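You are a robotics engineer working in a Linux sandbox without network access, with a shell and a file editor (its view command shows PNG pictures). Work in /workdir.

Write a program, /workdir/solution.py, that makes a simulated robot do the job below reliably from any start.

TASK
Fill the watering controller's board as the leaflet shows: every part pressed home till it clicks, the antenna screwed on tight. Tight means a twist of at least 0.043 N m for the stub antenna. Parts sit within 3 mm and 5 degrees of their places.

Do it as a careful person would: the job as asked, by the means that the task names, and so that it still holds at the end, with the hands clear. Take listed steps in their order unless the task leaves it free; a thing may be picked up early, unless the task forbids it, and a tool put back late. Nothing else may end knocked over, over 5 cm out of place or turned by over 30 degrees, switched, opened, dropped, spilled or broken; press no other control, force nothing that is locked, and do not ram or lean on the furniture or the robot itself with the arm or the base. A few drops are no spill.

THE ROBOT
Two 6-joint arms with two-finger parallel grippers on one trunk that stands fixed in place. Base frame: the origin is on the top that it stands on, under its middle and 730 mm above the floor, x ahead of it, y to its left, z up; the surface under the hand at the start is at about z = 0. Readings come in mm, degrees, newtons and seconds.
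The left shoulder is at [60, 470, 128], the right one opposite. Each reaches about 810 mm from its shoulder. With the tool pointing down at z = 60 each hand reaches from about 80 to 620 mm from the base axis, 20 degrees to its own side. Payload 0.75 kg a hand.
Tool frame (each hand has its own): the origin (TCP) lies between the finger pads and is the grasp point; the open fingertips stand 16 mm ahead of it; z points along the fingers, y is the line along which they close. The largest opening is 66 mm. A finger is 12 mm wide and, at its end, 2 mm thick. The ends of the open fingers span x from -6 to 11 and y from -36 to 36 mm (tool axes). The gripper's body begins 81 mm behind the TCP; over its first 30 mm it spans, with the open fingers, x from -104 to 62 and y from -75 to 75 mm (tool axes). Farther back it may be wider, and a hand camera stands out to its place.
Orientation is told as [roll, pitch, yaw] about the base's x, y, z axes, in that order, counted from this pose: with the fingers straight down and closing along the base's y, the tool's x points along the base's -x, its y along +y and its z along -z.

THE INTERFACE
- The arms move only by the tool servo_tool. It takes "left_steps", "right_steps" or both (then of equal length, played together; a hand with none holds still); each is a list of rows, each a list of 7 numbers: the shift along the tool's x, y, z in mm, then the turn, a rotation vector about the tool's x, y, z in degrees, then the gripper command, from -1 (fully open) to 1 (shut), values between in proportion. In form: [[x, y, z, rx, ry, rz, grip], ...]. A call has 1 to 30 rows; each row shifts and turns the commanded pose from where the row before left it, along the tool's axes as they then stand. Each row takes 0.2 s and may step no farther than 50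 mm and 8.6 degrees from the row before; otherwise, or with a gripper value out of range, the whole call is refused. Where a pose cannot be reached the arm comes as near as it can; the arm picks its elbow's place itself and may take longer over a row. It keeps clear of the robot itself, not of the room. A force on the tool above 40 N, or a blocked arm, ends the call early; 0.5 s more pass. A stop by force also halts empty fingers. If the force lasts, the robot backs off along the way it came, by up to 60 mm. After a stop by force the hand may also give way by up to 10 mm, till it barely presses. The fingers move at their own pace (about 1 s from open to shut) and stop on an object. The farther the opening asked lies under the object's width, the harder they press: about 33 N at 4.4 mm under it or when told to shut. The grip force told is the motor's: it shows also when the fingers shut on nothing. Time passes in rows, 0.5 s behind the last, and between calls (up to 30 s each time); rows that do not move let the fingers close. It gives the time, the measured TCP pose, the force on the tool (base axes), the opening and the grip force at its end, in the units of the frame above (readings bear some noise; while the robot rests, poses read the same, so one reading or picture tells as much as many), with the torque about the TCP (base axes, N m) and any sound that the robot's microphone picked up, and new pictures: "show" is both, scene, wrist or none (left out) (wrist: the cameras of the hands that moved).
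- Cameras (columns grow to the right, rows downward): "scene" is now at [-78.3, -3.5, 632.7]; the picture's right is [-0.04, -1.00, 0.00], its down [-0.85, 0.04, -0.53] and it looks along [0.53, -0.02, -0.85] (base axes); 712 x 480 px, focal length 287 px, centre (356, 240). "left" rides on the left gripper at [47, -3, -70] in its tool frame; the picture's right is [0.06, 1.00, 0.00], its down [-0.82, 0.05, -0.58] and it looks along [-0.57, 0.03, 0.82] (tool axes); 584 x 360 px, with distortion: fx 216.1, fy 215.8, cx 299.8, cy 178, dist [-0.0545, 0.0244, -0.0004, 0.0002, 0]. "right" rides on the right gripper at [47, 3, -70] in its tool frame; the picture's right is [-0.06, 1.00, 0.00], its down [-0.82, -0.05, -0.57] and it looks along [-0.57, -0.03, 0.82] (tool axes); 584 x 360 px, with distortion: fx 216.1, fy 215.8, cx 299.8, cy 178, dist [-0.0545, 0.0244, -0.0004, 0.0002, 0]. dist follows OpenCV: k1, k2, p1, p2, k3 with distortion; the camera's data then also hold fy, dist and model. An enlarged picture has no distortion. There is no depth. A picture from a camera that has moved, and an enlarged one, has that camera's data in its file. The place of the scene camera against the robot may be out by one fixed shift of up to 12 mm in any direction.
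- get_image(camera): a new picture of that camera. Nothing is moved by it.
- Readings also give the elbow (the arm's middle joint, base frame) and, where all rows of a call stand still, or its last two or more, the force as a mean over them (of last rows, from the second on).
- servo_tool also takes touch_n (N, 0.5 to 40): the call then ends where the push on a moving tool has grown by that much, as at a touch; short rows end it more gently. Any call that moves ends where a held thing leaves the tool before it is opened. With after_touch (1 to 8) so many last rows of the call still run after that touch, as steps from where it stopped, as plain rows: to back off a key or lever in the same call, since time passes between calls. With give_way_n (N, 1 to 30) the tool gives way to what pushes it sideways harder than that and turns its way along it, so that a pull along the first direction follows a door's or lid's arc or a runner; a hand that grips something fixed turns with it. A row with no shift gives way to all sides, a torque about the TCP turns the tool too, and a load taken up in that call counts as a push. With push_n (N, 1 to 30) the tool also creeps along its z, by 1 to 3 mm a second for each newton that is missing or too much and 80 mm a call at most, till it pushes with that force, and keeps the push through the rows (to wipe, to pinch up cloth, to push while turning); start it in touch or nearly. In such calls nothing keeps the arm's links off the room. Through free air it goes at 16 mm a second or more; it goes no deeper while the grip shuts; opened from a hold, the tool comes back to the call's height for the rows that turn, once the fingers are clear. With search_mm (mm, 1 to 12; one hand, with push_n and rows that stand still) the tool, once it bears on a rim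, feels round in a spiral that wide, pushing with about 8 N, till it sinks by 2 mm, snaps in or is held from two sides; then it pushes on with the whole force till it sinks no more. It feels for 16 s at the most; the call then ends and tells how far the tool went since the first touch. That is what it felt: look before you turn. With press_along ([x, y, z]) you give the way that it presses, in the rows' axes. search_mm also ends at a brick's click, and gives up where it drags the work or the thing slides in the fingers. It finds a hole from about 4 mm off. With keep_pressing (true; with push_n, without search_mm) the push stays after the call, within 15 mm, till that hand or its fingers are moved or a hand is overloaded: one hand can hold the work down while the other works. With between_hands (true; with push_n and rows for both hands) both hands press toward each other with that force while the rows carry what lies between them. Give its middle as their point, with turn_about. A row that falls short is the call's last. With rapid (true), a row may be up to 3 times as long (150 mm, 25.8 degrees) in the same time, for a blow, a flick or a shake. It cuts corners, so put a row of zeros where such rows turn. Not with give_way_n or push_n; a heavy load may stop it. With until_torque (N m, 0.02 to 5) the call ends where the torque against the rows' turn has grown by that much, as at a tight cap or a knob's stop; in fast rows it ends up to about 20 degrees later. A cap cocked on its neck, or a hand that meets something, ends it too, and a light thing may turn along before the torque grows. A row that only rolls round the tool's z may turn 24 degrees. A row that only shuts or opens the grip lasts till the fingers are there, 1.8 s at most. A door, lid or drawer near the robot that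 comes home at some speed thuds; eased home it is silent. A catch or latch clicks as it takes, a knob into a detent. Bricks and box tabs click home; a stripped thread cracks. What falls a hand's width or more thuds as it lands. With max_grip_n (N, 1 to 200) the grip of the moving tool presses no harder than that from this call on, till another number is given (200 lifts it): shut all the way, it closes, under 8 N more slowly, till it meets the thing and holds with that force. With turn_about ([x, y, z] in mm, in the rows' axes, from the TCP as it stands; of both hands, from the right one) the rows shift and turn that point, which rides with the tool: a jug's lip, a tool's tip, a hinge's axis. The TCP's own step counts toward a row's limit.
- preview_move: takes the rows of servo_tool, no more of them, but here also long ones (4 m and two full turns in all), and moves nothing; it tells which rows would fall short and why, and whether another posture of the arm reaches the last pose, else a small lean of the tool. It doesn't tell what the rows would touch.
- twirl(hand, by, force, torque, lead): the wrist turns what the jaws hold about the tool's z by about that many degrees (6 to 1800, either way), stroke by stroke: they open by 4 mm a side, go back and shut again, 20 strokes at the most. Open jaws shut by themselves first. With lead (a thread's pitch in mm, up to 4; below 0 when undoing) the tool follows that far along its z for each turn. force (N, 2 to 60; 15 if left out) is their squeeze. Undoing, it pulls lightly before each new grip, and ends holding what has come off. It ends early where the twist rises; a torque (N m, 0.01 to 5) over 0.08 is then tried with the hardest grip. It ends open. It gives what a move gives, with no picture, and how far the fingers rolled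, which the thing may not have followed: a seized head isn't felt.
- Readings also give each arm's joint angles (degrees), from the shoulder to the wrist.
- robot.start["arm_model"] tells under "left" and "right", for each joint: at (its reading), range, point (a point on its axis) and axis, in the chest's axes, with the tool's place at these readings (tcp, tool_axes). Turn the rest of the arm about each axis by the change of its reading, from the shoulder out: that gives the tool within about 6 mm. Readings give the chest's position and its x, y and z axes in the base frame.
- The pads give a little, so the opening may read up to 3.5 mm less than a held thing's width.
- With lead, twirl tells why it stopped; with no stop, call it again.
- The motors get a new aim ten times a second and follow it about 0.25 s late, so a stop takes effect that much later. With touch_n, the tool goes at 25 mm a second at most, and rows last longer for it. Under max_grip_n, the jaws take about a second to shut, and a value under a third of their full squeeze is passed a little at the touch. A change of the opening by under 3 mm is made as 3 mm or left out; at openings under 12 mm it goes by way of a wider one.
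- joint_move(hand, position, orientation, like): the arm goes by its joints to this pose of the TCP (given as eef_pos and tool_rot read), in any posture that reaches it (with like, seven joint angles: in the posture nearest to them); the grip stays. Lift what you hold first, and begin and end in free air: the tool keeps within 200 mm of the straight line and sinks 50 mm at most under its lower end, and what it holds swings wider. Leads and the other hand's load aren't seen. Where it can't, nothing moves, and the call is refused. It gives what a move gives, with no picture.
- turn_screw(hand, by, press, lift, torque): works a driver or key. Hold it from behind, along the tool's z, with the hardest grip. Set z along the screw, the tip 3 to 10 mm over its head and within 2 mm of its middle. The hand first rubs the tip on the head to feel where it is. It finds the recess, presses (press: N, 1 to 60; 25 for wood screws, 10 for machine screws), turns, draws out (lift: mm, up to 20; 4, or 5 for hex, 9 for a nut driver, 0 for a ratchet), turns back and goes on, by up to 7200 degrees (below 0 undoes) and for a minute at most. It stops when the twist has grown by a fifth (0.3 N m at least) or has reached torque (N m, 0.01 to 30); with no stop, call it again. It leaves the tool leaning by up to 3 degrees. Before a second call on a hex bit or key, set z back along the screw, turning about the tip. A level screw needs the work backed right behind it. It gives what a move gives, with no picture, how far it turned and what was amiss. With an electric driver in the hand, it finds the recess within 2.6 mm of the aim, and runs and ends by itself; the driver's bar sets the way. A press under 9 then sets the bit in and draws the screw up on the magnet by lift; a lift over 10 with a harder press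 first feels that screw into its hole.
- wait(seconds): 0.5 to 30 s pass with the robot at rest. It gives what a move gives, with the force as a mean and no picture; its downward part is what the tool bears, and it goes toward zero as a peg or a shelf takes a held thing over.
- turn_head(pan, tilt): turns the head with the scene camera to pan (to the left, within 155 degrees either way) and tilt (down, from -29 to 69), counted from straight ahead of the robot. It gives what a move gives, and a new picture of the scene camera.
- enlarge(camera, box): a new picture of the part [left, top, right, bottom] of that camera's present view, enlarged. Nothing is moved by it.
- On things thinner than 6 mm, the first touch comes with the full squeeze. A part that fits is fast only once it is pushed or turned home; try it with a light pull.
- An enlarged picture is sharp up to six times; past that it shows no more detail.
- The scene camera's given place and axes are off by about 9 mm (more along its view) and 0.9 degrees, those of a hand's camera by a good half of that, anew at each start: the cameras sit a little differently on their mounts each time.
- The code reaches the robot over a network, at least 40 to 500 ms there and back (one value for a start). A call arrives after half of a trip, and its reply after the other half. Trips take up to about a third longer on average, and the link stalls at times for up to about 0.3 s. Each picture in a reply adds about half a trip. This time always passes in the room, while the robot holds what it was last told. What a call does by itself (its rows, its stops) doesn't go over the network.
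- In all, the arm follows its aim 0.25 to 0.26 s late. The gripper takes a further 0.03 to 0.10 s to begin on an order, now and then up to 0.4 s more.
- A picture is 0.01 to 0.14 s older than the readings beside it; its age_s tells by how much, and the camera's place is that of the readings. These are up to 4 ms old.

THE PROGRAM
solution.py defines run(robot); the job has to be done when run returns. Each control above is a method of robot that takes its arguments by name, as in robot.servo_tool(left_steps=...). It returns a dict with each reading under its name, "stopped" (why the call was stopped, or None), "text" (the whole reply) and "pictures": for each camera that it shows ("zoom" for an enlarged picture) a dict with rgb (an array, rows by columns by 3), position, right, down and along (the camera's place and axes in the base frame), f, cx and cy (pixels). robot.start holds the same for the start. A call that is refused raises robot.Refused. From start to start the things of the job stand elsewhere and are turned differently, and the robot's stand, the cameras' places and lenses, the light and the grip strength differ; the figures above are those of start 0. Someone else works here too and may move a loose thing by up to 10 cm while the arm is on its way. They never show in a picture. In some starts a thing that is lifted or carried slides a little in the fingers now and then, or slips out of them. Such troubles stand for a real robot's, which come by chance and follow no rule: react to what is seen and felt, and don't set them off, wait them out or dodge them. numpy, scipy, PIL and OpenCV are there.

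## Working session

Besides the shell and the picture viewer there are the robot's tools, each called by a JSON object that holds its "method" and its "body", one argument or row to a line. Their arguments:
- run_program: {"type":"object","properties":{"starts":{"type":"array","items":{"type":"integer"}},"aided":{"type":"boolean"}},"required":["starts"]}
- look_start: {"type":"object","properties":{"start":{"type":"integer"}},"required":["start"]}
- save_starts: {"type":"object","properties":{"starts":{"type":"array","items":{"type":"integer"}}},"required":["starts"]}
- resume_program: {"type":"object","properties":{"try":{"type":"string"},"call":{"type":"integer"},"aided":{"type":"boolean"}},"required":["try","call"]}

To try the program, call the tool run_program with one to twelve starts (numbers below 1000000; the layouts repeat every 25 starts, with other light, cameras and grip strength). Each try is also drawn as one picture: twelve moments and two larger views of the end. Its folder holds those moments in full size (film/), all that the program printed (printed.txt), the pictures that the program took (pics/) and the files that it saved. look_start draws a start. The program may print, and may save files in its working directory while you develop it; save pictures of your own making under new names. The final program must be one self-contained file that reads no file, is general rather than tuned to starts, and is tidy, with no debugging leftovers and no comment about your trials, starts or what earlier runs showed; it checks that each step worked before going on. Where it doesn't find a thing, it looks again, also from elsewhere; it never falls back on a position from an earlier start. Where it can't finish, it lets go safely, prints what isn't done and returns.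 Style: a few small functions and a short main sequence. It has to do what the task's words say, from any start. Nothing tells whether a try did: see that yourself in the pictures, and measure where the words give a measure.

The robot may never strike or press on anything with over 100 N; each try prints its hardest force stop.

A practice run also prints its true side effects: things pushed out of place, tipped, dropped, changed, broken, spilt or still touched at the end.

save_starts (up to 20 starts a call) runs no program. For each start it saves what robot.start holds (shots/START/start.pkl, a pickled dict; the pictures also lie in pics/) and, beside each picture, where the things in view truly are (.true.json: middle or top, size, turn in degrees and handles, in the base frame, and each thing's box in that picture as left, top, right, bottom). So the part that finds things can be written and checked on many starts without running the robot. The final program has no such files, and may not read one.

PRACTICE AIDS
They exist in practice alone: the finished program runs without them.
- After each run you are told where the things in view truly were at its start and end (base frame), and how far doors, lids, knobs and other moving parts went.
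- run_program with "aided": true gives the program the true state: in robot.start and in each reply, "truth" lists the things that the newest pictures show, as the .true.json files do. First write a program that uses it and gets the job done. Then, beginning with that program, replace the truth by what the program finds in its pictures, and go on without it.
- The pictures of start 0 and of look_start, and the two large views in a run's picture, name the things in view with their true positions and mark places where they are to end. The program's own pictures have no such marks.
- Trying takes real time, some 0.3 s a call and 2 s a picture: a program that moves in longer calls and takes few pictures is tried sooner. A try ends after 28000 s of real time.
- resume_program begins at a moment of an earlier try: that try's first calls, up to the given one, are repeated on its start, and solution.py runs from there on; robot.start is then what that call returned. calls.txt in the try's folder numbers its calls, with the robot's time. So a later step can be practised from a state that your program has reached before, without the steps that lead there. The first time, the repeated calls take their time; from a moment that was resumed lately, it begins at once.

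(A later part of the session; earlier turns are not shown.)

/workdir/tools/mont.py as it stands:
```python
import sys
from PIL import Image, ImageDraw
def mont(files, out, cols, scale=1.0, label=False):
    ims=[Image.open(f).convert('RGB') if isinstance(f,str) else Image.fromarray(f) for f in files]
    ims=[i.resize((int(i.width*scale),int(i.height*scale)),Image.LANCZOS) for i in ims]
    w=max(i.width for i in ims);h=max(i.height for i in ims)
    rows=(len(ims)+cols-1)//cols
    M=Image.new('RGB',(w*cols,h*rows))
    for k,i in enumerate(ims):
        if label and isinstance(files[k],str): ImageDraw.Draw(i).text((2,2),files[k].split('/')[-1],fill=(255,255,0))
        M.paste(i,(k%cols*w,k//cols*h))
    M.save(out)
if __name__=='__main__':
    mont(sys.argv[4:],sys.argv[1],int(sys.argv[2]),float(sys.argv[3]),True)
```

```bash
cd /workdir; cat src/i_bench.py src/j_work.py
```

```text
# ---------------------------------------------------------------- the bench

class Bench:
    """What is known of the board and of the things around it."""

    def __init__(self, rig):
        self.rig, self.arms = rig, [Arm(rig, hand) for hand in SIDES]
        self.camera = self.board = self.mat = self.holder = self.fell_at = None
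        self.loose, self.seated, self.mistaken = [], [], []

    @property
    def fixtures(self):
        return moved(HOLDER, self.holder.pose) if self.holder else []

    @property
    def feet(self):
        return [apply(arm.base, shoulder(arm.side)) * [1, 1, 0] for arm in self.arms]

    @property
    def fitted(self):
        """The solids of the seated parts, in the board's frame."""
        return [s for part in self.seated for s in part.solids]

    def terrain(self, without=None, parts=True):
        board = [s for s in BOARD if s.colour != 'line'] + self.fitted
        others = [s for part in self.loose if part is not without and parts for s in part.solids]
        robot = [s for arm, foot in zip(self.arms, self.feet)
                 for s in moved(HEAD_POST, arm.base) + moved(ARM_FOOT, pose(foot))]
        return Terrain(self.mat, moved(board, self.board) + self.fixtures + robot + others,
                       [part.middle for part in self.loose])

    def park(self, keep=None):
        for arm in self.arms:
            if arm is not keep and not arm.parked:
                arm.local = np.eye(4)
                if self.mat is None:
                    arm.jump(parking(arm))
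                else:
                    arm.travel(parking(arm), self.terrain())
                arm.parked = True

    def see_board(self):
        """Find the board from the head. The first time, this also settles where that camera is."""
        self.park()
        picture = self.rig.call('get_image', camera='scene')['pictures']['scene']
        whole = View(picture, self.rig.greys['scene'])
        camera = camera_pose(picture) if self.camera is None else self.camera
        guesses = [*board_guesses(whole, camera), *[self.board] * (self.board is not None)]
        if not guesses:
            raise Trouble('the board is not in view')
        view = self.rig.zoom('scene', apply(inv(camera), guesses[0][:3, 3]), 1150)
        found = max((search_board(view, inv(camera) @ guess, [], 25, self.fitted) for guess in guesses),
                    key=lambda f: f.score)
        note('board', found.score, (camera @ found.pose)[:3, 3])  #D
        if found.score < 0.45:
            raise Trouble('the board is not clear to see')
        self.board = level(camera @ found.pose)
        if self.camera is None:
            self.camera = self.board @ inv(found.pose)
            self.mat = find_mat(whole, self.camera, self.board)

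    def set_up(self):
        """Find the board and calibrate both arms on it, anew where it has been moved meanwhile."""
        self.park()
        self.rig.call('turn_head', pan=0, tilt=58)
        self.see_board()
        for arm in self.arms:
            for _ in range(4):
                board = self.board
                good = calibrate(arm, board)
                self.see_board()
                if good and (apart(board, self.board) < (1.5, 0.7)).all():
                    break
            else:
                raise Trouble(f'the {arm.hand} arm could not be calibrated')

    @property
    def missing(self):
        """The kinds of the parts that are neither seated nor known to lie somewhere."""
        names = [name for name, kind in KINDS.items() for _ in kind.seats]
        for part in self.loose + self.seated:
            names.remove(part.name)
        return names

    @property
    def known(self):
        """All parts whose place is known, and what has wrongly been taken for one."""
        seated = [Part(part.name, self.board @ part.pose) for part in self.seated]
        return self.loose + self.mistaken + seated + [self.holder] * bool(self.holder)

    def gather(self, views, camera, places, poses_of, least):
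        """Look for the missing parts at these places in the views."""
        wanted = self.missing + ['holder'] * (not self.holder)
        wanted = [name for name in wanted if name != 'antenna' or self.holder]
        for part in identify(views, camera, self.terrain(parts=False), places, wanted, self.known, poses_of, least):
            if part.name == 'holder':
                self.holder, part = part, Part('antenna', part.pose @ IN_HOLDER)
            self.loose.append(part)

    def forget(self, part):
        """Give up a part's place; for an antenna that has not been touched, its holder's too."""
        self.loose.remove(part)
        if part.name == 'antenna' and not part.lifted:
            self.holder = None

    def lying(self, name):
        return [part for part in self.loose if part.name == name]

    def overlook(self):
        """Views of the whole bench from the head, and the places in them where something stands out."""
        self.see_board()
        views = [self.rig.zoom('scene', apply(inv(self.camera), (x, y, 15)), 1100)
                 for x in (60, 250, 450) for y in (310, 0, -310)]
        places = [spot for view in views for spot in spots(view, self.camera, self.mat, self.board, self.feet)
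                  if best_view(views, self.camera, spot[1]) is view]
        return views, [point for _, point in sorted(places, key=lambda spot: -spot[0])]

    def survey(self, name=None):
        """Bring the map up to date, ever more thoroughly till a part of that kind is on it.

        Tells the places where something stands out.
        """
        views, places = self.overlook()
        for part in [part for part in self.loose if all(part is not arm.part for arm in self.arms)]:
            if not any(part.covers(point, 15) for point in places):
                note('gone', part.name, part.middle)  #D
                self.forget(part)
        behind = [point for point in places if apply(inv(self.mat), point)[1] > 170]
        places = [point for point in places if apply(inv(self.mat), point)[1] <= 170]
        if self.fell_at is not None:
            on_board = apply(self.board, [(u, v, 8) for u in range(-135, 136, 30) for v in range(-90, 91, 30)])
            places += [point for point in on_board if norm((point - self.fell_at)[:2]) < 110]
            places.sort(key=lambda point: norm(point - self.fell_at))
        self.gather(views, self.camera, places, usual_poses, 0.77)
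        for where, poses_of, least in ((places, lying_poses, 0.52), (behind, lying_poses, 0.56),
                                       (places, any_poses, 0.52), (places, lying_poses, 0.43)):
            self.gather(views, self.camera, where, poses_of, least)
            if name is None or self.lying(name):
                break
        return places


# ---------------------------------------------------------------- making sure of a part

def go(bench, arm, T):
    """Bring a hand to a pose, the other arm being out of the way."""
    bench.park(keep=arm)
    if (apart(arm.tool, T) < (25, 15)).all():
        return arm.glide(T)
    arm.local = np.eye(4)
    if not np.isfinite(arm.joints(T)).all():
        raise Trouble('the place is out of reach')
    arm.travel(arm.joints(T), bench.terrain(arm.part))


def visit(bench, point, eyes=()):
    """Bring a hand's camera over a point, on another side than those eyes; tells the arm."""
    terrain, options = bench.terrain(), []
    for arm, turn, lean in itertools.product(bench.arms, range(0, 360, 30), (0, 20, -20, 40, -40)):
        R = rot([0, 0, turn]) @ rot([0, lean, 0]) @ DOWN
        T = pose(point - R[:, 2] * 75, R)
        alike = max([unit((T @ arm.mount)[:3, 3] - point) @ unit(eye - point) for eye in eyes], default=0)
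        options.append((arm.strain(T) + hand_cost(terrain, T, 50) + arm.parked + 10 * alike, arm, T))
    cost, arm, T = min(options, key=lambda option: option[0])
    if not np.isfinite(cost):
        raise Trouble('the place cannot be looked at')
    go(bench, arm, T)
    return arm


def find(bench, name):
    """A part of this kind, sought from the head and then, place by place, with a hand's camera."""
    places = [] if bench.lying(name) else bench.survey(name)
    places = [point for point in places if not any(part.covers(point, 10) for part in bench.known)]
    while places and not bench.lying(name):
        near = [point for point in places if norm(point - places[0]) < 45]
        places = [point for point in places if norm(point - near[0]) >= 45]
        with contextlib.suppress(Trouble):
            arm = visit(bench, near[0])
            bench.gather([arm.look(near[0], 300)], arm.camera, near, any_poses, 0.6)
    if not bench.lying(name):
        bench.mistaken.clear()
        raise Trouble(f'no {name} is to be seen')
    return min(bench.lying(name), key=lambda part: (part.failures, not part.lifted, -part.middle[1]))


def twin(kind, T, like):
    """Of the poses in which a part looks as it does at T, the one most like another."""
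    twins = [squared(T)] if kind.round else [T @ pose(turn=rot([0, 0, turn])) for turn in kind.turns]
    return min(twins, key=lambda P: apart(P, like)[1])


def sight(bench, arm, part):
    """Fit the part in the hand's picture, and tell whether that can be trusted."""
    kind, camera = part.kind, arm.camera
    view = arm.look(part.middle, 500).around(apply(inv(camera), part.middle), 90)
    ground = apply(part.pose, kind.corners)[:, 2].min()
    beside = moved(bench.fixtures, inv(camera))
    seen = Fit(np.eye(4), merit=-np.inf)
    for poses in ([shifted(part.pose, -ground * UP)] + lying_poses(kind), any_poses(kind)):
        if seen.score < 0.65:
            again = search(view, camera, kind, part.middle, ground, poses, 14, arm.own_fingers(), beside, 6)
            seen = max(seen, again, key=lambda f: f.merit)
    found = Part(part.name, twin(kind, camera @ seen.pose, part.pose))
    agrees = norm(found.middle - part.middle) < 8 and (kind.round or apart(found.pose, part.pose)[1] < 20)
    drop = drop_to_rest(found, -UP, bench.terrain(parts=False))
    note('sight', part.name, seen.score, seen.merit, 'moved', found.middle - part.middle, apart(found.pose, part.pose)[1], 'tilt', tilt_of(found.pose), 'drop', drop, pic=(view, kind.solids, seen.pose))  #D
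    if seen.score > 0.45:
        correction = pose(-UP * drop * (abs(drop) < 4))
        part.pose, arm.local = correction @ found.pose, correction @ arm.local
    return seen.score > (0.48 if agrees else 0.65)


def locate(bench, arm, part):
    """Make sure of the part's pose, from other sides if need be. One that isn't there is forgotten."""
    eyes, supposed = [], Part(part.name, part.pose)
    while not sight(bench, arm, part):
        eyes.append(arm.camera[:3, 3])
        if len(eyes) == 3:
            bench.forget(part)
            bench.mistaken.append(supposed)
            raise Trouble(f'the {part.name} is not where it was seen')
        arm = visit(bench, part.middle, eyes)


def approach(bench, part, goals):
    """Bring a hand up to the part, till the look from there bears the planned move out."""
    planner, looked = Planner(bench.arms, bench.terrain(part), part, goals), None
    for looks in range(6):
        move = planner.first_move(lambda *way: -2 * looks ** 3 if way == looked else 3 * part.tries(*way), looks > 1)
        if move is None:
            if looked:
                return None
            arm, looked = visit(bench, part.middle), 'from above'
        else:
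            arm, ready = move.arm, part.pose @ move.grip.pose @ pose(-STANDOFF * UP)
            if looked and not arm.parked and (apart(arm.tool, ready) < (12, 12)).all():
                return move
            looked = arm, move.grip
            part.tried.append(looked)
            go(bench, arm, ready)
        locate(bench, arm, part)
    raise Trouble(f'no steady view of the {part.name}')


# ---------------------------------------------------------------- taking and leaving a part

def look_ahead(arm):
    return arm.look(apply(arm.tool, (0, 0, 35)), 420)


def see_held(arm, view):
    """Follow the part between the fingers. It may slide; a turn is believed only if it fits far better."""
    kind, hiding, cam_tool = arm.part.kind, arm.own_fingers(), inv(arm.mount)
    axes = [np.eye(3)[1]] + [arm.held[:3, 2]] * kind.swivels

    def fitted(guess, turn):
        return fit(view, kind.bulk, guess, 14, doubt(3, turn, cam_tool[:3, 1], 1, 3 if kind.swivels else 1), hiding)

    seen = first = fitted(cam_tool @ arm.held, 0.4)
    if seen.score < 0.66:
        patch = Patch(view, apply(cam_tool @ arm.held, kind.middle), kind.radius + 12)
        patch.hide(hiding)
        tries = [(first.score + 0.14, first)]
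        for axis, turn in itertools.product(axes, (0, -7, 7, -14, 14, -22, 22, -32, 32, -42, 42)):
            guess = cam_tool @ pose(TIP, rot(axis * turn)) @ pose(-TIP) @ arm.held
            again = fitted(patch.best_place(kind.solids, guess)[1], 1.5)
            tries.append((again.score * min(again.marks / (first.marks + 1e-6), 1) - 0.003 * abs(turn), again))
        seen = max(tries, key=lambda t: t[0])[1]
    note('held', seen.score, offset(arm.mount @ seen.pose, arm.held), 'gap', arm.reading('finger_gap'), pic=(view, kind.bulk, seen.pose, hiding))  #D
    if seen.score > 0.4:
        found = arm.mount @ seen.pose
        arm.held = pose(found[:3, 3], turn_onto(arm.held[:3, 2], found[:3, 2]) @ arm.held[:3, :3]) if kind.round else found


def check_room(bench, arm, target):
    """Make sure that the hand, as it now holds the part, can still bring it to this pose."""
    if min(headroom(bench.terrain(arm.part), target @ inv(arm.held), arm.reading('finger_gap'), 2)) < -2.5:
        raise Trouble(f'the {arm.part.name} has turned in the fingers')


def closed_on(arm, width):
    """Whether the opening is that of the fingers' pads pressed onto something so wide."""
    return abs(arm.reading('finger_gap') + 1.3 - width) < 2.2


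def take(arm, part, grip):
    """Grip the part and lift it."""
    T = shifted(part.pose @ grip.pose, 0.4 * UP)
    arm.set_gap(grip.width + SLACK)
    arm.glide(T @ pose(-13 * UP))
    for _ in range(3):
        arm.glide(T, 5)
        if norm(arm.miss(T)) < 1.5 and abs(arm.miss(T)[2]) < 0.9:
            break
    note('at part', arm.miss(T))  #D
    if norm(arm.miss(T)) > 3.5:
        raise Trouble(f'something is in the way to the {part.name}')
    held = inv(arm.tool) @ part.pose
    arm.set_gap(0)
    note('gripped', arm.reading('finger_gap'), grip.width, arm.miss(T))  #D
    if not closed_on(arm, grip.width):
        raise Trouble(f'the fingers did not close well on the {part.name}')
    held[1, 3] = inv(grip.pose)[1, 3]
    arm.part, arm.held, part.lifted = part, held, True
    arm.glide(shifted(arm.tool, STANDOFF * UP), 13)
    see_held(arm, look_ahead(arm))


def open_fingers(arm):
    arm.part = None
    with contextlib.suppress(Trouble):
        arm.relax()
    arm.set_gap(min(arm.reading('finger_gap') + SLACK + 1.3, 66))


def let_go(arm):
    """Open the fingers a little and draw the hand back."""
    open_fingers(arm)
    arm.glide(arm.tool @ pose(-STANDOFF * UP), 13)


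def put_down(bench, arm, target):
    """Set the held part down on the bench."""
    go(bench, arm, shifted(target, 30 * UP) @ inv(arm.held))
    see_held(arm, look_ahead(arm))
    check_room(bench, arm, target)
    for height in (17, 8, -0.5):
        arm.glide(shifted(target, height * UP) @ inv(arm.held), 5)
        if offset(arm.tool @ arm.held, target)[2] > height + 4.5:
            raise Trouble(f'something lies where the {arm.part.name} was to go')
    note('put', offset(arm.tool @ arm.held, target), arm.reading('force'))  #D
    arm.part.pose = target
    let_go(arm)


def put_aside(bench, arm):
    """Set the held part down wherever the hand can do so with the least risk."""
    terrain = bench.terrain(arm.part)

    def cost(place):
        T = place[0] @ inv(arm.held)
        return place[1] + max(arm.strain(T), arm.strain(shifted(T, STANDOFF * UP)), arm.strain(T @ pose(-STANDOFF * UP))) \
            + hand_cost(terrain, T, arm.reading('finger_gap'))

    place = min(resting_places(terrain, arm.part), key=cost)
    if not np.isfinite(cost(place)):
        raise Trouble(f'there is no room to put the {arm.part.name} down')
    put_down(bench, arm, place[0])


def make_room(bench, part):
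    """Move the part's nearest neighbour out of the way."""
    others = [other for other in bench.loose if other is not part and other.name != 'antenna']
    other = min(others, key=lambda other: norm(other.middle - part.middle) + 30 * other.failures, default=None)
    if other and norm(other.middle - part.middle) < 90:
        other.failures += 1
        move = approach(bench, other, [place for place, risk in resting_places(bench.terrain(), other) if risk < 1.5])
        if move:
            take(move.arm, other, move.grip)
            put_down(bench, move.arm, move.target)
```

```bash
cd /workdir; cat src/h_plan.py src/k_seat.py
```

```text
# ---------------------------------------------------------------- planning grips

SLACK = 13.0  # how much wider than a part the fingers open
STANDOFF = 38.0  # from how far the hand looks at a part before it takes it


ARM_FOOT = [prism([rot([0, 0, turn + 22.5])[:2, 0] * 114 for turn in range(0, 360, 45)], 0, 18, 'dark'),
            disc(0, 0, 196, 0, 79, 'dark'), disc(0, 0, 140, 0, 132, 'dark')]
HEAD_POST = [disc(0, 0, 110, 0, 25, 'dark'), disc(-10, 0, 80, 0, 700, 'dark')]


class Terrain:
    """The height of everything on the bench.

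    What stands behind the mat counts as a steep slope, with a bay for each part that lies there.
    """
    CELL, CORNER, SIZE = 2.0, np.array([-200, -750]), (550, 750)

    def __init__(self, mat, solids, strays=()):
        self.places = np.dstack(np.meshgrid(*map(np.arange, self.SIZE), indexing='ij')) * self.CELL + self.CORNER
        heights = np.zeros(self.SIZE, np.float32)
        for s in sorted(moved(MAT, mat) + solids, key=lambda s: s.corners[:, 2].max()):
            outline = cv2.convexHull(np.int32(self.cells(s.corners)[:, ::-1]))
            cv2.fillConvexPoly(heights, outline, float(s.corners[:, 2].max()))
        self.mat = mat
        bays = [norm(self.places - point[:2], axis=2) - 30 for point in strays if self.behind(point) > 0]
        slope = 1.6 * np.min([self.behind(self.places), *bays], axis=0)
        self.heights = np.maximum(heights, np.float32(np.minimum(slope, 260)))
        self.widened = {by: cv2.dilate(self.heights, cv2.getStructuringElement(cv2.MORPH_ELLIPSE, (by + 1, by + 1)))
                        for by in (2, 10, 24)}
        self.widened[0] = cv2.erode(heights, np.ones((3, 3)))

    def behind(self, points):
        """How far points lie behind the mat's back edge."""
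        return (points[..., :2] - self.mat[:2, 3]) @ self.mat[:2, 1] - 160

    def ground(self, point):
        return point[2] - self.clearance(point[None], 0)

    def cells(self, points):
        return np.clip(np.round((points[..., :2] - self.CORNER) / self.CELL).astype(int), 0, np.array(self.SIZE) - 1)

    def clearance(self, points, by):
        """The least height of each set of points over whatever lies within `by` mm of them."""
        cells = self.cells(points)
        return (points[..., 2] - self.widened[by][cells[..., 0], cells[..., 1]]).min(-1)

    def free_spot(self, near):
        """The middle of a level, empty patch close to a place."""
        flat = cv2.morphologyEx(self.heights, cv2.MORPH_GRADIENT, np.ones((3, 3))) < 0.5
        room = cv2.distanceTransform(np.uint8(flat), cv2.DIST_L2, 5) * self.CELL
        worth = np.minimum(room, 45) + 0.3 * np.minimum(room, 90) - 0.2 * norm(self.places - near[:2], axis=2)
        best = np.unravel_index(np.where((self.heights < MAT_TOP + 1) & (self.places[..., 0] > 90), worth, -999).argmax(),
                                self.SIZE)
        return np.r_[self.places[best], self.heights[best]]


def finger_points(width):
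    """Points on the fingers, both shut on that width and opened for it."""
    return np.vstack([FINGER_POINTS + [0, gap / 2, 0] * np.sign(FINGER_POINTS[:, 1:2] + 1e-6)
                      for gap in (width, width + SLACK)])


@dataclass(eq=False)
class Grip:
    pose: np.ndarray  # of the tool in the part's frame
    width: float
    cost: float
    firm: bool  # good for pressing the part home


@functools.cache
def grips(name):
    """All ways to take a part by two opposite faces with the fingers clear of the rest of it."""
    kind, found = KINDS[name], []
    for solid in kind.holds:
        lengthwise = not any(solid is s for s in kind.solids)
        axis = np.linspace(solid.middle - 12 * UP, solid.middle + 12 * UP, 25)
        others = [s for s in kind.solids if s.marked and not kind.round
                  and (s.distance(axis).min() > 0 if lengthwise else s is not solid)]
        frames = [rot([0, 0, turn]) for turn in range(0, 360, 30 if kind.round else 90)]
        for frame, lean in itertools.product([rot([90, 0, 0]), rot([-90, 0, 0])] if lengthwise else frames,
                                             range(-180, 180, 10)):
            R = frame @ rot([0, lean, 0]) @ DOWN
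            width = np.ptp(solid.corners @ R[:, 1])
            firm = solid is kind.handle and abs(lean) <= kind.upright
            clear = []
            for depth in (4, 2.5, 1.2, 0, -1.2, -2.5) if width < 66 - SLACK else ():
                G = pose(solid.middle + depth * R[:, 2] - R @ TIP, R)
                room = min([s.distance(apply(G, finger_points(width))).min() for s in others], default=9)
                if room > 1.4:
                    cost = 0.2 * abs(3 - depth) + 2 * np.exp(-room) + (solid is not kind.handle)
                    clear.append(Grip(G, width, cost, firm))
            found += clear[:5]
    return found


def grip_costs(arms, terrain, name, P):
    """For each arm and grip, how awkward it is with the part at this pose; infinite if it won't do."""
    options = grips(name)
    costs = np.full((len(arms), len(options)), np.inf)
    T = P @ np.array([grip.pose for grip in options])
    rows = np.flatnonzero(T[:, 2, 2] < -0.45)
    T = T[rows]
    back, lifted = T @ pose(-STANDOFF * UP), pose(STANDOFF * UP) @ T
    strain = np.array([np.max([arm.strain(way) for way in (T, back, lifted)], axis=0) for arm in arms])
    for row, tool, effort in zip(rows, T, strain.T):
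        if np.isfinite(effort).any():
            costs[:, row] = effort + hand_cost(terrain, tool, options[row].width)
    return costs


def headroom(terrain, T, width, margin=10):
    """How far the hand's body, with a margin round it, and its fingers are over whatever lies under them."""
    return terrain.clearance(apply(T, BODY_POINTS), margin), terrain.clearance(apply(T, finger_points(width)), 2)


def hand_cost(terrain, T, width):
    """Grows with the hand's lean and its nearness to other things; infinite where it would bump."""
    body, tips = headroom(terrain, T, width)
    return np.inf if body < 3 or tips < -1 else 3 * (1 + T[2, 2]) + 4.5 * np.exp(-tips) + 3.5 * np.exp(-body / 6)


@dataclass
class Move:
    arm: Arm
    grip: Grip
    target: np.ndarray
    final: bool


def resting_places(terrain, part):
    """Poses in which a part could be put down for a new grip, each with the risk that it tips."""
    anchors = [part.middle, (150, 0), (300, 260), (300, -260)]
    spots = {tuple(terrain.free_spot(np.array(anchor, float))) for anchor in anchors}
    for spot, (rest, margin), turn in itertools.product(sorted(spots), part.kind.rests, range(0, 360, 30)):
        if margin > 7:
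            T = pose(turn=rot([0, 0, turn])) @ rest
            yield shifted(T, spot - apply(T, part.kind.middle) * [1, 1, 0]), 30 / margin


class Planner:
    """Ways of one part to any of its goals, by way of the bench if one grip won't do."""

    def __init__(self, arms, terrain, part, goals):
        self.arms, self.terrain, self.part, self.goals = arms, terrain, part, list(goals)
        self.options = grips(part.name)
        self.holding = np.array([2 * grip.cost for grip in self.options])
        self.seating = np.array([2 * self.costs(goal) for goal in goals])
        self.seating[..., [not grip.firm for grip in self.options]] = np.inf

    def costs(self, P):
        return grip_costs(self.arms, self.terrain, self.part.name, P)

    def places(self):
        """Poses on the bench, with what it takes to put the part there and the risk of that."""
        places, risks = zip(*resting_places(self.terrain, self.part))
        return list(places), np.array([self.costs(place) for place in places]), np.array(risks) + 5

    def onward(self):
        """For each goal or place, arm and grip: the cost from having the part in that grip to the end."""
        _, placing, risks = self.places
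        onward = self.seating
        for _ in range(3):
            lying = (placing + onward.min(0) + self.holding).min((1, 2)) + risks
            onward = np.concatenate([self.seating, placing + lying[:, None, None]])
        return onward

    def first_move(self, shunned, thorough):
        """The first move of the best way, if there is any; unless thorough, a good direct way will do."""
        taking = self.costs(self.part.pose) + self.holding
        taking += [[shunned(arm, grip) for grip in self.options] for arm in self.arms]
        targets, total = self.goals, taking + self.seating
        if (thorough or total.min() > 12) and np.isfinite(taking.min()):
            targets, total = self.goals + self.places[0], taking + self.onward()
        if not np.isfinite(total.min()):
            return None
        target, a, n = np.unravel_index(total.argmin(), total.shape)
        note('plan', self.arms[a].hand, n, self.options[n].width, 'lean', 180 - tilt_of(self.part.pose @ self.options[n].pose), 180 - tilt_of(targets[target] @ self.options[n].pose), 'to', targets[target][:3, 3], tilt_of(targets[target]), 'cost', total.min())  #D
        return Move(self.arms[a], self.options[n], targets[target], target < len(self.goals))


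# ---------------------------------------------------------------- seating a part

TIGHT = 0.043  # N m
# Where to try a socket, one place after the other, against where it was seen.
PECKS = [(0, 0), (0, 0), (0, 1), (0, -1), (1, 0), (-1, 0)]


def see_seat(bench, arm):
    """Fit the held part and the board in one picture and correct the arm by it; tells whether that worked."""
    view = look_ahead(arm)
    see_held(arm, view)
    hiding = arm.own_fingers() + moved(arm.part.kind.solids, inv(arm.mount) @ arm.held)
    guess = inv(arm.camera) @ bench.board
    seen = fit(view, BOARD + bench.fitted, guess, 14, doubt(3, 1), hiding)
    if seen.score < 0.6:
        seen = max(seen, search_board(view, guess, hiding, 15, bench.fitted), key=lambda f: f.score)
    note('seat', seen.score, seen.marks, offset(arm.camera @ seen.pose, bench.board), pic=(view, BOARD + bench.fitted, seen.pose, hiding))  #D
    if seen.score < 0.5 or apart(arm.camera @ seen.pose, bench.board)[0] > 9:
        return False
    arm.local = bench.board @ inv(arm.camera @ seen.pose) @ arm.local
    return True


def misfit(bench, arm, seat):
    """Where the held part's foot is, against where it will be once it is home."""
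    return apply(inv(bench.board @ seat) @ arm.tool @ arm.held, (0, 0, 0))


def over(bench, arm, seat, at):
    """The hand's pose that has the held part at this offset from its seat."""
    return bench.board @ seat @ pose(at) @ inv(arm.held)


def line_up(bench, arm, seat):
    """Bring the held part close over its socket, by sight."""
    for _ in range(3):
        go(bench, arm, over(bench, arm, seat, (0, 0, 32)))
        if see_seat(bench, arm):
            check_room(bench, arm, bench.board @ seat)
            arm.glide(over(bench, arm, seat, (0, 0, arm.part.kind.depth + 9)), 8)
            if see_seat(bench, arm):
                return
        bench.see_board()
    raise Trouble('the seat is not clear to see')


def wiggle(arm, force):
    """Press down while a sideways force goes round, so that the plug slides off its socket's bevel."""
    down = -(2 * force + 1) * UP
    arm.push(down, *[down + force * rot([0, 0, turn])[0] for turn in range(0, 720, 60)], down)


def enter(bench, arm, seat):
    """Lower the held part into its socket; where it stays on the rim, lift it and try close by."""
    depth = arm.part.kind.depth
    for peck in PECKS:
        for height in (depth + 6, depth + 3.5, depth - 5):
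            arm.glide(over(bench, arm, seat, (*peck, height)), 3)
            note('  step', misfit(bench, arm, seat))  #D
        for force in (2, 3.5):
            if misfit(bench, arm, seat)[2] > depth - 4 and norm(misfit(bench, arm, seat)[:2]) < 2.8:
                wiggle(arm, force)
                note('  wiggled', misfit(bench, arm, seat), arm.reading('force'))  #D
        note('peck', peck, offset(inv(bench.board @ seat) @ arm.tool @ arm.held, np.eye(4)), arm.reading('force'))  #D
        if misfit(bench, arm, seat)[2] <= depth - 4 or arm.rig.latched:
            return
        arm.relax()
        arm.glide(over(bench, arm, seat, (*peck, depth + 9)), 5)
        if not see_seat(bench, arm):
            break
    raise Trouble(f'the {arm.part.name} does not go into its socket')


def press_home(bench, arm, seat):
    """Push straight down, harder step by step, till the part clicks."""
    for force in range(10, 35, 4):
        if arm.rig.latched or arm.reading('force')[2] > 33 or norm(misfit(bench, arm, seat)[:2]) > 3.5:
            break
        with contextlib.suppress(Trouble):
            arm.push(-force * UP)
        note('push', force, misfit(bench, arm, seat), arm.reading('force'))  #D
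    if not arm.rig.latched:
        raise Trouble(f'the {arm.part.name} did not click')
    note('home', offset(inv(bench.board @ seat) @ arm.tool @ arm.held, np.eye(4)))  #D


def circuit(bench, arm, seat):
    """Postures that take the hand clockwise round the standing antenna, over the wrist's whole range."""
    height = misfit(bench, arm, seat)[2] - 1
    arm.held = pose((TIP[0], 0, arm.held[2, 3]), DOWN)
    ring = [arm.joints(over(bench, arm, seat @ pose(turn=rot(turn * UP)), height * UP)) for turn in range(0, 360, 8)]
    return sorted([q for q in ring if abs(q[5]) < 163], key=lambda q: arm.side * q[5])


def stroke(arm, ring):
    """Take a new grip and turn; tells how far the hand turned and whether the twist stopped it."""
    open_fingers(arm)
    arm.follow([q for q in ring[::-1] if arm.side * (q[5] - arm.q[5]) < 0] + ring[:1])
    arm.follow(ring[:1])
    arm.set_gap(0)
    twisted = False
    if closed_on(arm, np.ptp(SLEEVE.corners[:, 0])):
        try:
            arm.follow(ring[1:], until_torque=1.6 * TIGHT)
        except Trouble as trouble:
            twisted = 'torque grew' in str(trouble) and closed_on(arm, np.ptp(SLEEVE.corners[:, 0]))
    return abs(arm.q[5] - ring[0][5]), twisted


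def screw_on(bench, arm, seat):
    """Turn the antenna down its thread, till the twist stops one stroke and the next one right away."""
    arm.push(-4 * UP)
    ring, total, before = circuit(bench, arm, seat), 0, False
    for _ in range(10):
        with contextlib.suppress(Trouble):
            turned, twisted = stroke(arm, ring)
            note('stroke', turned, twisted, misfit(bench, arm, seat), arm.reading('finger_gap'), arm.reading('ft_torque')[2])  #D
            if before and twisted and turned < 60 and total > 720:
                return
            total, before = total + turned, twisted
    raise Failure('the antenna does not come tight')


def free_hands(bench):
    """Put down what is held, or note where it fell, and draw the hands back."""
    for arm in [arm for arm in bench.arms if arm.part or not arm.parked]:
        with contextlib.suppress(Trouble):
            arm.relax()
        if arm.part and arm.reading('finger_gap') > 0.5:
            arm.glide(shifted(arm.tool, 25 * UP), 8)
            bench.survey()
            put_aside(bench, arm)
            continue
        if arm.part:
            bench.fell_at = arm.tool[:3, 3]
            bench.forget(arm.part)
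        with contextlib.suppress(Trouble):
            let_go(arm)


def advance(bench, part, place):
    """Take the part and seat it at that place, or put it down for a better grip."""
    kind = part.kind
    move = approach(bench, part, [bench.board @ pose((*place, kind.sits), rot([0, 0, turn])) for turn in kind.turns])
    if move is None:
        if all(other.failures for other in bench.lying(part.name)):
            make_room(bench, part)
        raise Trouble(f'there is no way to take the {part.name}')
    arm, seat = move.arm, inv(bench.board) @ move.target
    take(arm, part, move.grip)
    if not move.final:
        return put_down(bench, arm, move.target)
    arm.rig.sounds.clear()
    line_up(bench, arm, seat)
    enter(bench, arm, seat)
    (screw_on if part.name == 'antenna' else press_home)(bench, arm, seat)
    bench.loose.remove(part)
    bench.seated.append(Part(part.name, seat))
    let_go(arm)


def fill(bench, name, place):
    """Get a part of this kind seated at that place of the board, over a few mishaps."""
    before, mishaps, upset = len(bench.seated), 0, False
    for _ in range(20):
        part = None
        try:
            if upset:
                free_hands(bench)
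            upset = False
            if len(bench.seated) == before:
                part = find(bench, name)
                note('=====', name, place, part.middle)  #D
                advance(bench, part, place)
            if len(bench.seated) > before:
                return
        except Trouble as trouble:
            note('TROUBLE', trouble)  #D
            mishaps, upset = mishaps + 1, True
            if part:
                part.failures += 1
            if mishaps == 8:
                raise
    raise Trouble(f'the {name} could not be seated')


def run(robot):
    bench = Bench(Rig(robot))
    jobs = [(name, place) for name, kind in KINDS.items() for place in kind.seats]
    try:
        bench.set_up()
        while jobs:
            fill(bench, *jobs[0])
            jobs.pop(0)
    except (Trouble, Failure) as trouble:
        print(f'Stopped, as {trouble}. Not fitted: {", ".join(name for name, _ in jobs)}.')
        with contextlib.suppress(Trouble):
            free_hands(bench)
    with contextlib.suppress(Trouble):
        bench.park()
```

```bash
cd /workdir; for s in 57 83 60 88 65; do echo "== $s"; grep -E "stroke" runs/023_start$s/log.txt | cut -c1-120; done
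```

```text
== 57
1020 2124s stroke 318.88 False [-1.   0.1  1.2] 11.20 -0.01
1027 2147s stroke 185.20 True [ 0.1 -0.1  1.9] 11.50 0.06
1034 2172s stroke 319.54 False [-1.   0.6  2.5] 11.50 -0.01
1042 2199s stroke 281.45 True [0.  0.9 1.1] 11.50 -0.07
1049 2214s stroke 4.28 True [-0.2 -0.3  2. ] 11.50 -0.10
== 83
630 1094s stroke 319.55 False [-1.   0.2  1.3] 11.30 0.05
638 1124s stroke 320.18 False [-1.2  0.2  1.8] 11.30 0.00
646 1152s stroke 319.83 False [ 1.8 -1.5 -1.6] 11.30 0.04
653 1172s stroke 129.41 True [ 2.1 -2.   0.3] 11.30 -0.03
659 1183s stroke 3.57 True [0.3 0.1 2.3] 11.30 -0.01
== 60
867 1516s stroke 319.24 False [0.1 0.2 0.3] 11.50 -0.01
875 1544s stroke 318.94 False [-0.1 -0.3  0.9] 11.50 0.04
883 1571s stroke 319.47 False [0.2 0.9 0.6] 11.50 -0.02
890 1592s stroke 161.96 True [0.1 0.4 1. ] 11.50 -0.13
896 1603s stroke 4.46 True [0.1 0.2 4.2] 11.50 -0.14
== 88
527 945s stroke 319.86 False [-1.2  1.3  0.4] 11.50 -0.04
535 971s stroke 319.46 False [0.5 0.5 0.3] 11.50 -0.01
543 1000s stroke 319.96 False [0.2 1.1 0.6] 11.50 0.07
550 1020s stroke 128.07 True [-1.4  1.8  1.4] 11.20 -0.10
556 1030s stroke 4.45 True [ 0.  -0.4  3.7] 11.50 -0.08
== 65
609 1210s stroke 320.06 False [0.1 0.4 0.7] 11.50 0.00
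617 1241s stroke 319.86 False [-0.   0.1  0.7] 11.50 0.01
625 1268s stroke 319.70 False [-0.4 -0.9  0.2] 11.50 0.02
632 1290s stroke 125.00 True [0.2 0.5 1.3] 11.50 -0.11
638 1300s stroke 6.23 True [-0.9  0.2  4.7] 11.50 -0.10
```

```bash
cd /workdir; cat tools/lg.sh; W=190 tools/lg.sh 023_start87 150 250 "xxxx"
```

```text
#!/bin/bash
# lg.sh RUN FROM TO [exclude regex]
awk -v a=$2 -v b=$3 '$1+0>=a && $1+0<=b' runs/$1/log.txt | sed 's/  */ /g; s/\[ /[/g; s/terminal block/term/g' | grep -v -E " (${4:-zzz}) " | cut -d' ' -f1,3- | cut -c1-${W:-150}
150 ===== term [-24. 72.] [370. -230. 17.1]
150 plan right 204 20.00 lean 50.00 40.00 to [373.9 14.6 24. ] 0.00 cost 5.92
153 sight term 0.87 559.63 moved [0.9 0.2 -0.5] 0.54 tilt 89.73 drop -0.75 #22
153 plan right 204 20.00 lean 49.73 40.00 to [373.9 14.6 24. ] 0.00 cost 3.72
156 at part [-0. 1.3 0.1]
157 gripped 18.70 20.00 [-0.2 1.1 -0.5]
159 held 0.83 [3.1 -0.2 4. -0.2 14.4 0. ] gap 18.70 #23
162 held 0.76 [0.8 0.1 -1.2 0. -0. 0. ] gap 18.70 #24
162 seat 0.66 482.88 [-0.2 0.2 0.3 0. 0.1 0. ] #25
164 held 0.69 [0.9 0.1 -1.3 0.1 -0. -0.1] gap 18.70 #26
164 seat 0.69 437.02 [0.2 0.2 -0.1 0.1 0.1 0. ] #27
165 step [-0.5 -0.7 12.2]
166 step [0.7 0.8 11.3]
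167 step [-0.1 0.5 7.9]
168 wiggled [0.8 -0.1 7.8] [-2.7 -6.9 4.8]
169 wiggled [0.7 -0.4 7.8] [6.2 11.6 13.6]
169 peck [0. 0.] [0.7 -0.4 7.8 0.5 0. 0.3] [6.2 11.6 13.6]
172 held 0.66 [1.2 0.3 -1.8 0.2 -0. -0.1] gap 18.70 #28
172 seat 0.66 458.34 [-0.1 -0.3 0.2 -0. -0.1 0. ] #29
173 step [-0.4 0.7 12. ]
174 step [-0.8 -0.2 13. ]
175 step [-1.2 0.1 10.2]
176 wiggled [-0.5 0.4 9.7] [2.5 4.6 11.7]
177 wiggled [-0.6 0.5 9.5] [3.1 9.7 16.3]
177 peck [0. 0.] [-0.6 0.5 9.5 -0.3 0.4 0.5] [3.1 9.7 16.3]
180 held 0.73 [0.5 0. -0.9 0. -0. -0.1] gap 18.70 #30
180 seat 0.70 466.43 [-0. 0.1 0.1 -0. 0.1 -0.1] #31
181 step [-1.7 1.1 14.7]
182 step [0.5 1.7 10.7]
183 step [0.1 2.3 10.3]
184 wiggled [0.1 2.5 9.9] [-3.4 -7.4 6.9]
185 wiggled [0. 2.7 9.8] [6.4 11. 13.9]
185 peck [0. 1.] [0. 2.7 9.8 -0.1 0.2 -0.1] [6.4 11. 13.9]
188 held 0.58 [-0.3 0.2 -0.1 0.1 0. -0. ] gap 18.70 #32
188 seat 0.70 432.39 [0.1 -0.2 0.1 -0.1 0.1 0. ] #33
189 step [0.1 -0.9 12.5]
190 step [0.6 -0.8 11.1]
191 step [-0.7 -0.7 10.9]
192 wiggled [-0.7 -0.7 10.8] [-2.7 -5. 8.9]
193 wiggled [-0.8 -0.8 10.6] [4.5 8.1 15.5]
193 peck [0. -1.] [-0.8 -0.8 10.6 -0. 0.3 -0.5] [4.5 8.1 15.5]
196 held 0.71 [1.5 0.2 -1.7 0.1 -0. -0. ] gap 18.70 #34
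196 seat 0.71 471.61 [-0.1 0.3 0.1 0.1 -0. -0. ] #35
197 step [-0.8 0.1 14.4]
198 step [-0.3 0.1 13.1]
199 step [-0.1 0.3 12.7]
200 wiggled [-0.1 0.4 12.5] [1. 3.2 10.4]
201 wiggled [-0.2 0.5 12.4] [3.4 9.7 17.1]
201 peck [1. 0.] [-0.2 0.5 12.4 0.1 0.5 0.2] [3.4 9.7 17.1]
204 held 0.75 [-0. 0.2 -2.3 0. 0. 0.1] gap 18.70 #36
204 seat 0.72 455.70 [0.2 -0.3 -0.2 -0. 0.1 0.1] #37
205 step [0.3 0.7 15.1]
206 step [0.1 0.8 15. ]
207 step [-0. 4.1 13.2]
207 peck [-1. 0.] [-0. 4.1 13.2 0.8 0.1 0.1] [-4.4 -5.8 17.5]
210 held 0.71 [0.3 0.1 -0.5 0. 0. 0.1] gap 18.70 #38
210 seat 0.69 421.24 [0. 0.2 -0.1 -0. -0.1 -0. ] #39
210 TROUBLE the term does not go into its socket
215 board 0.79 [301.8 -8.8 24.1]
226 held 0.64 [-0.9 -0.6 1.2 0.5 -0. 0.7] gap 18.70 #40
229 TROUBLE something lies where the term was to go
234 board 0.79 [301.8 -8.8 24.1]
245 held 0.62 [-0.3 0.1 0.4 -0. -0. 0.1] gap 18.70 #41
248 TROUBLE something lies where the term was to go
```

```bash
cd /workdir; cd runs/023_start87; python ../../tools/mont.py ../../tmp/m.png 3 0.9 v022.jpg v023.jpg v026.jpg v030.jpg v036.jpg v040.jpg
```

```text
(no output)
```

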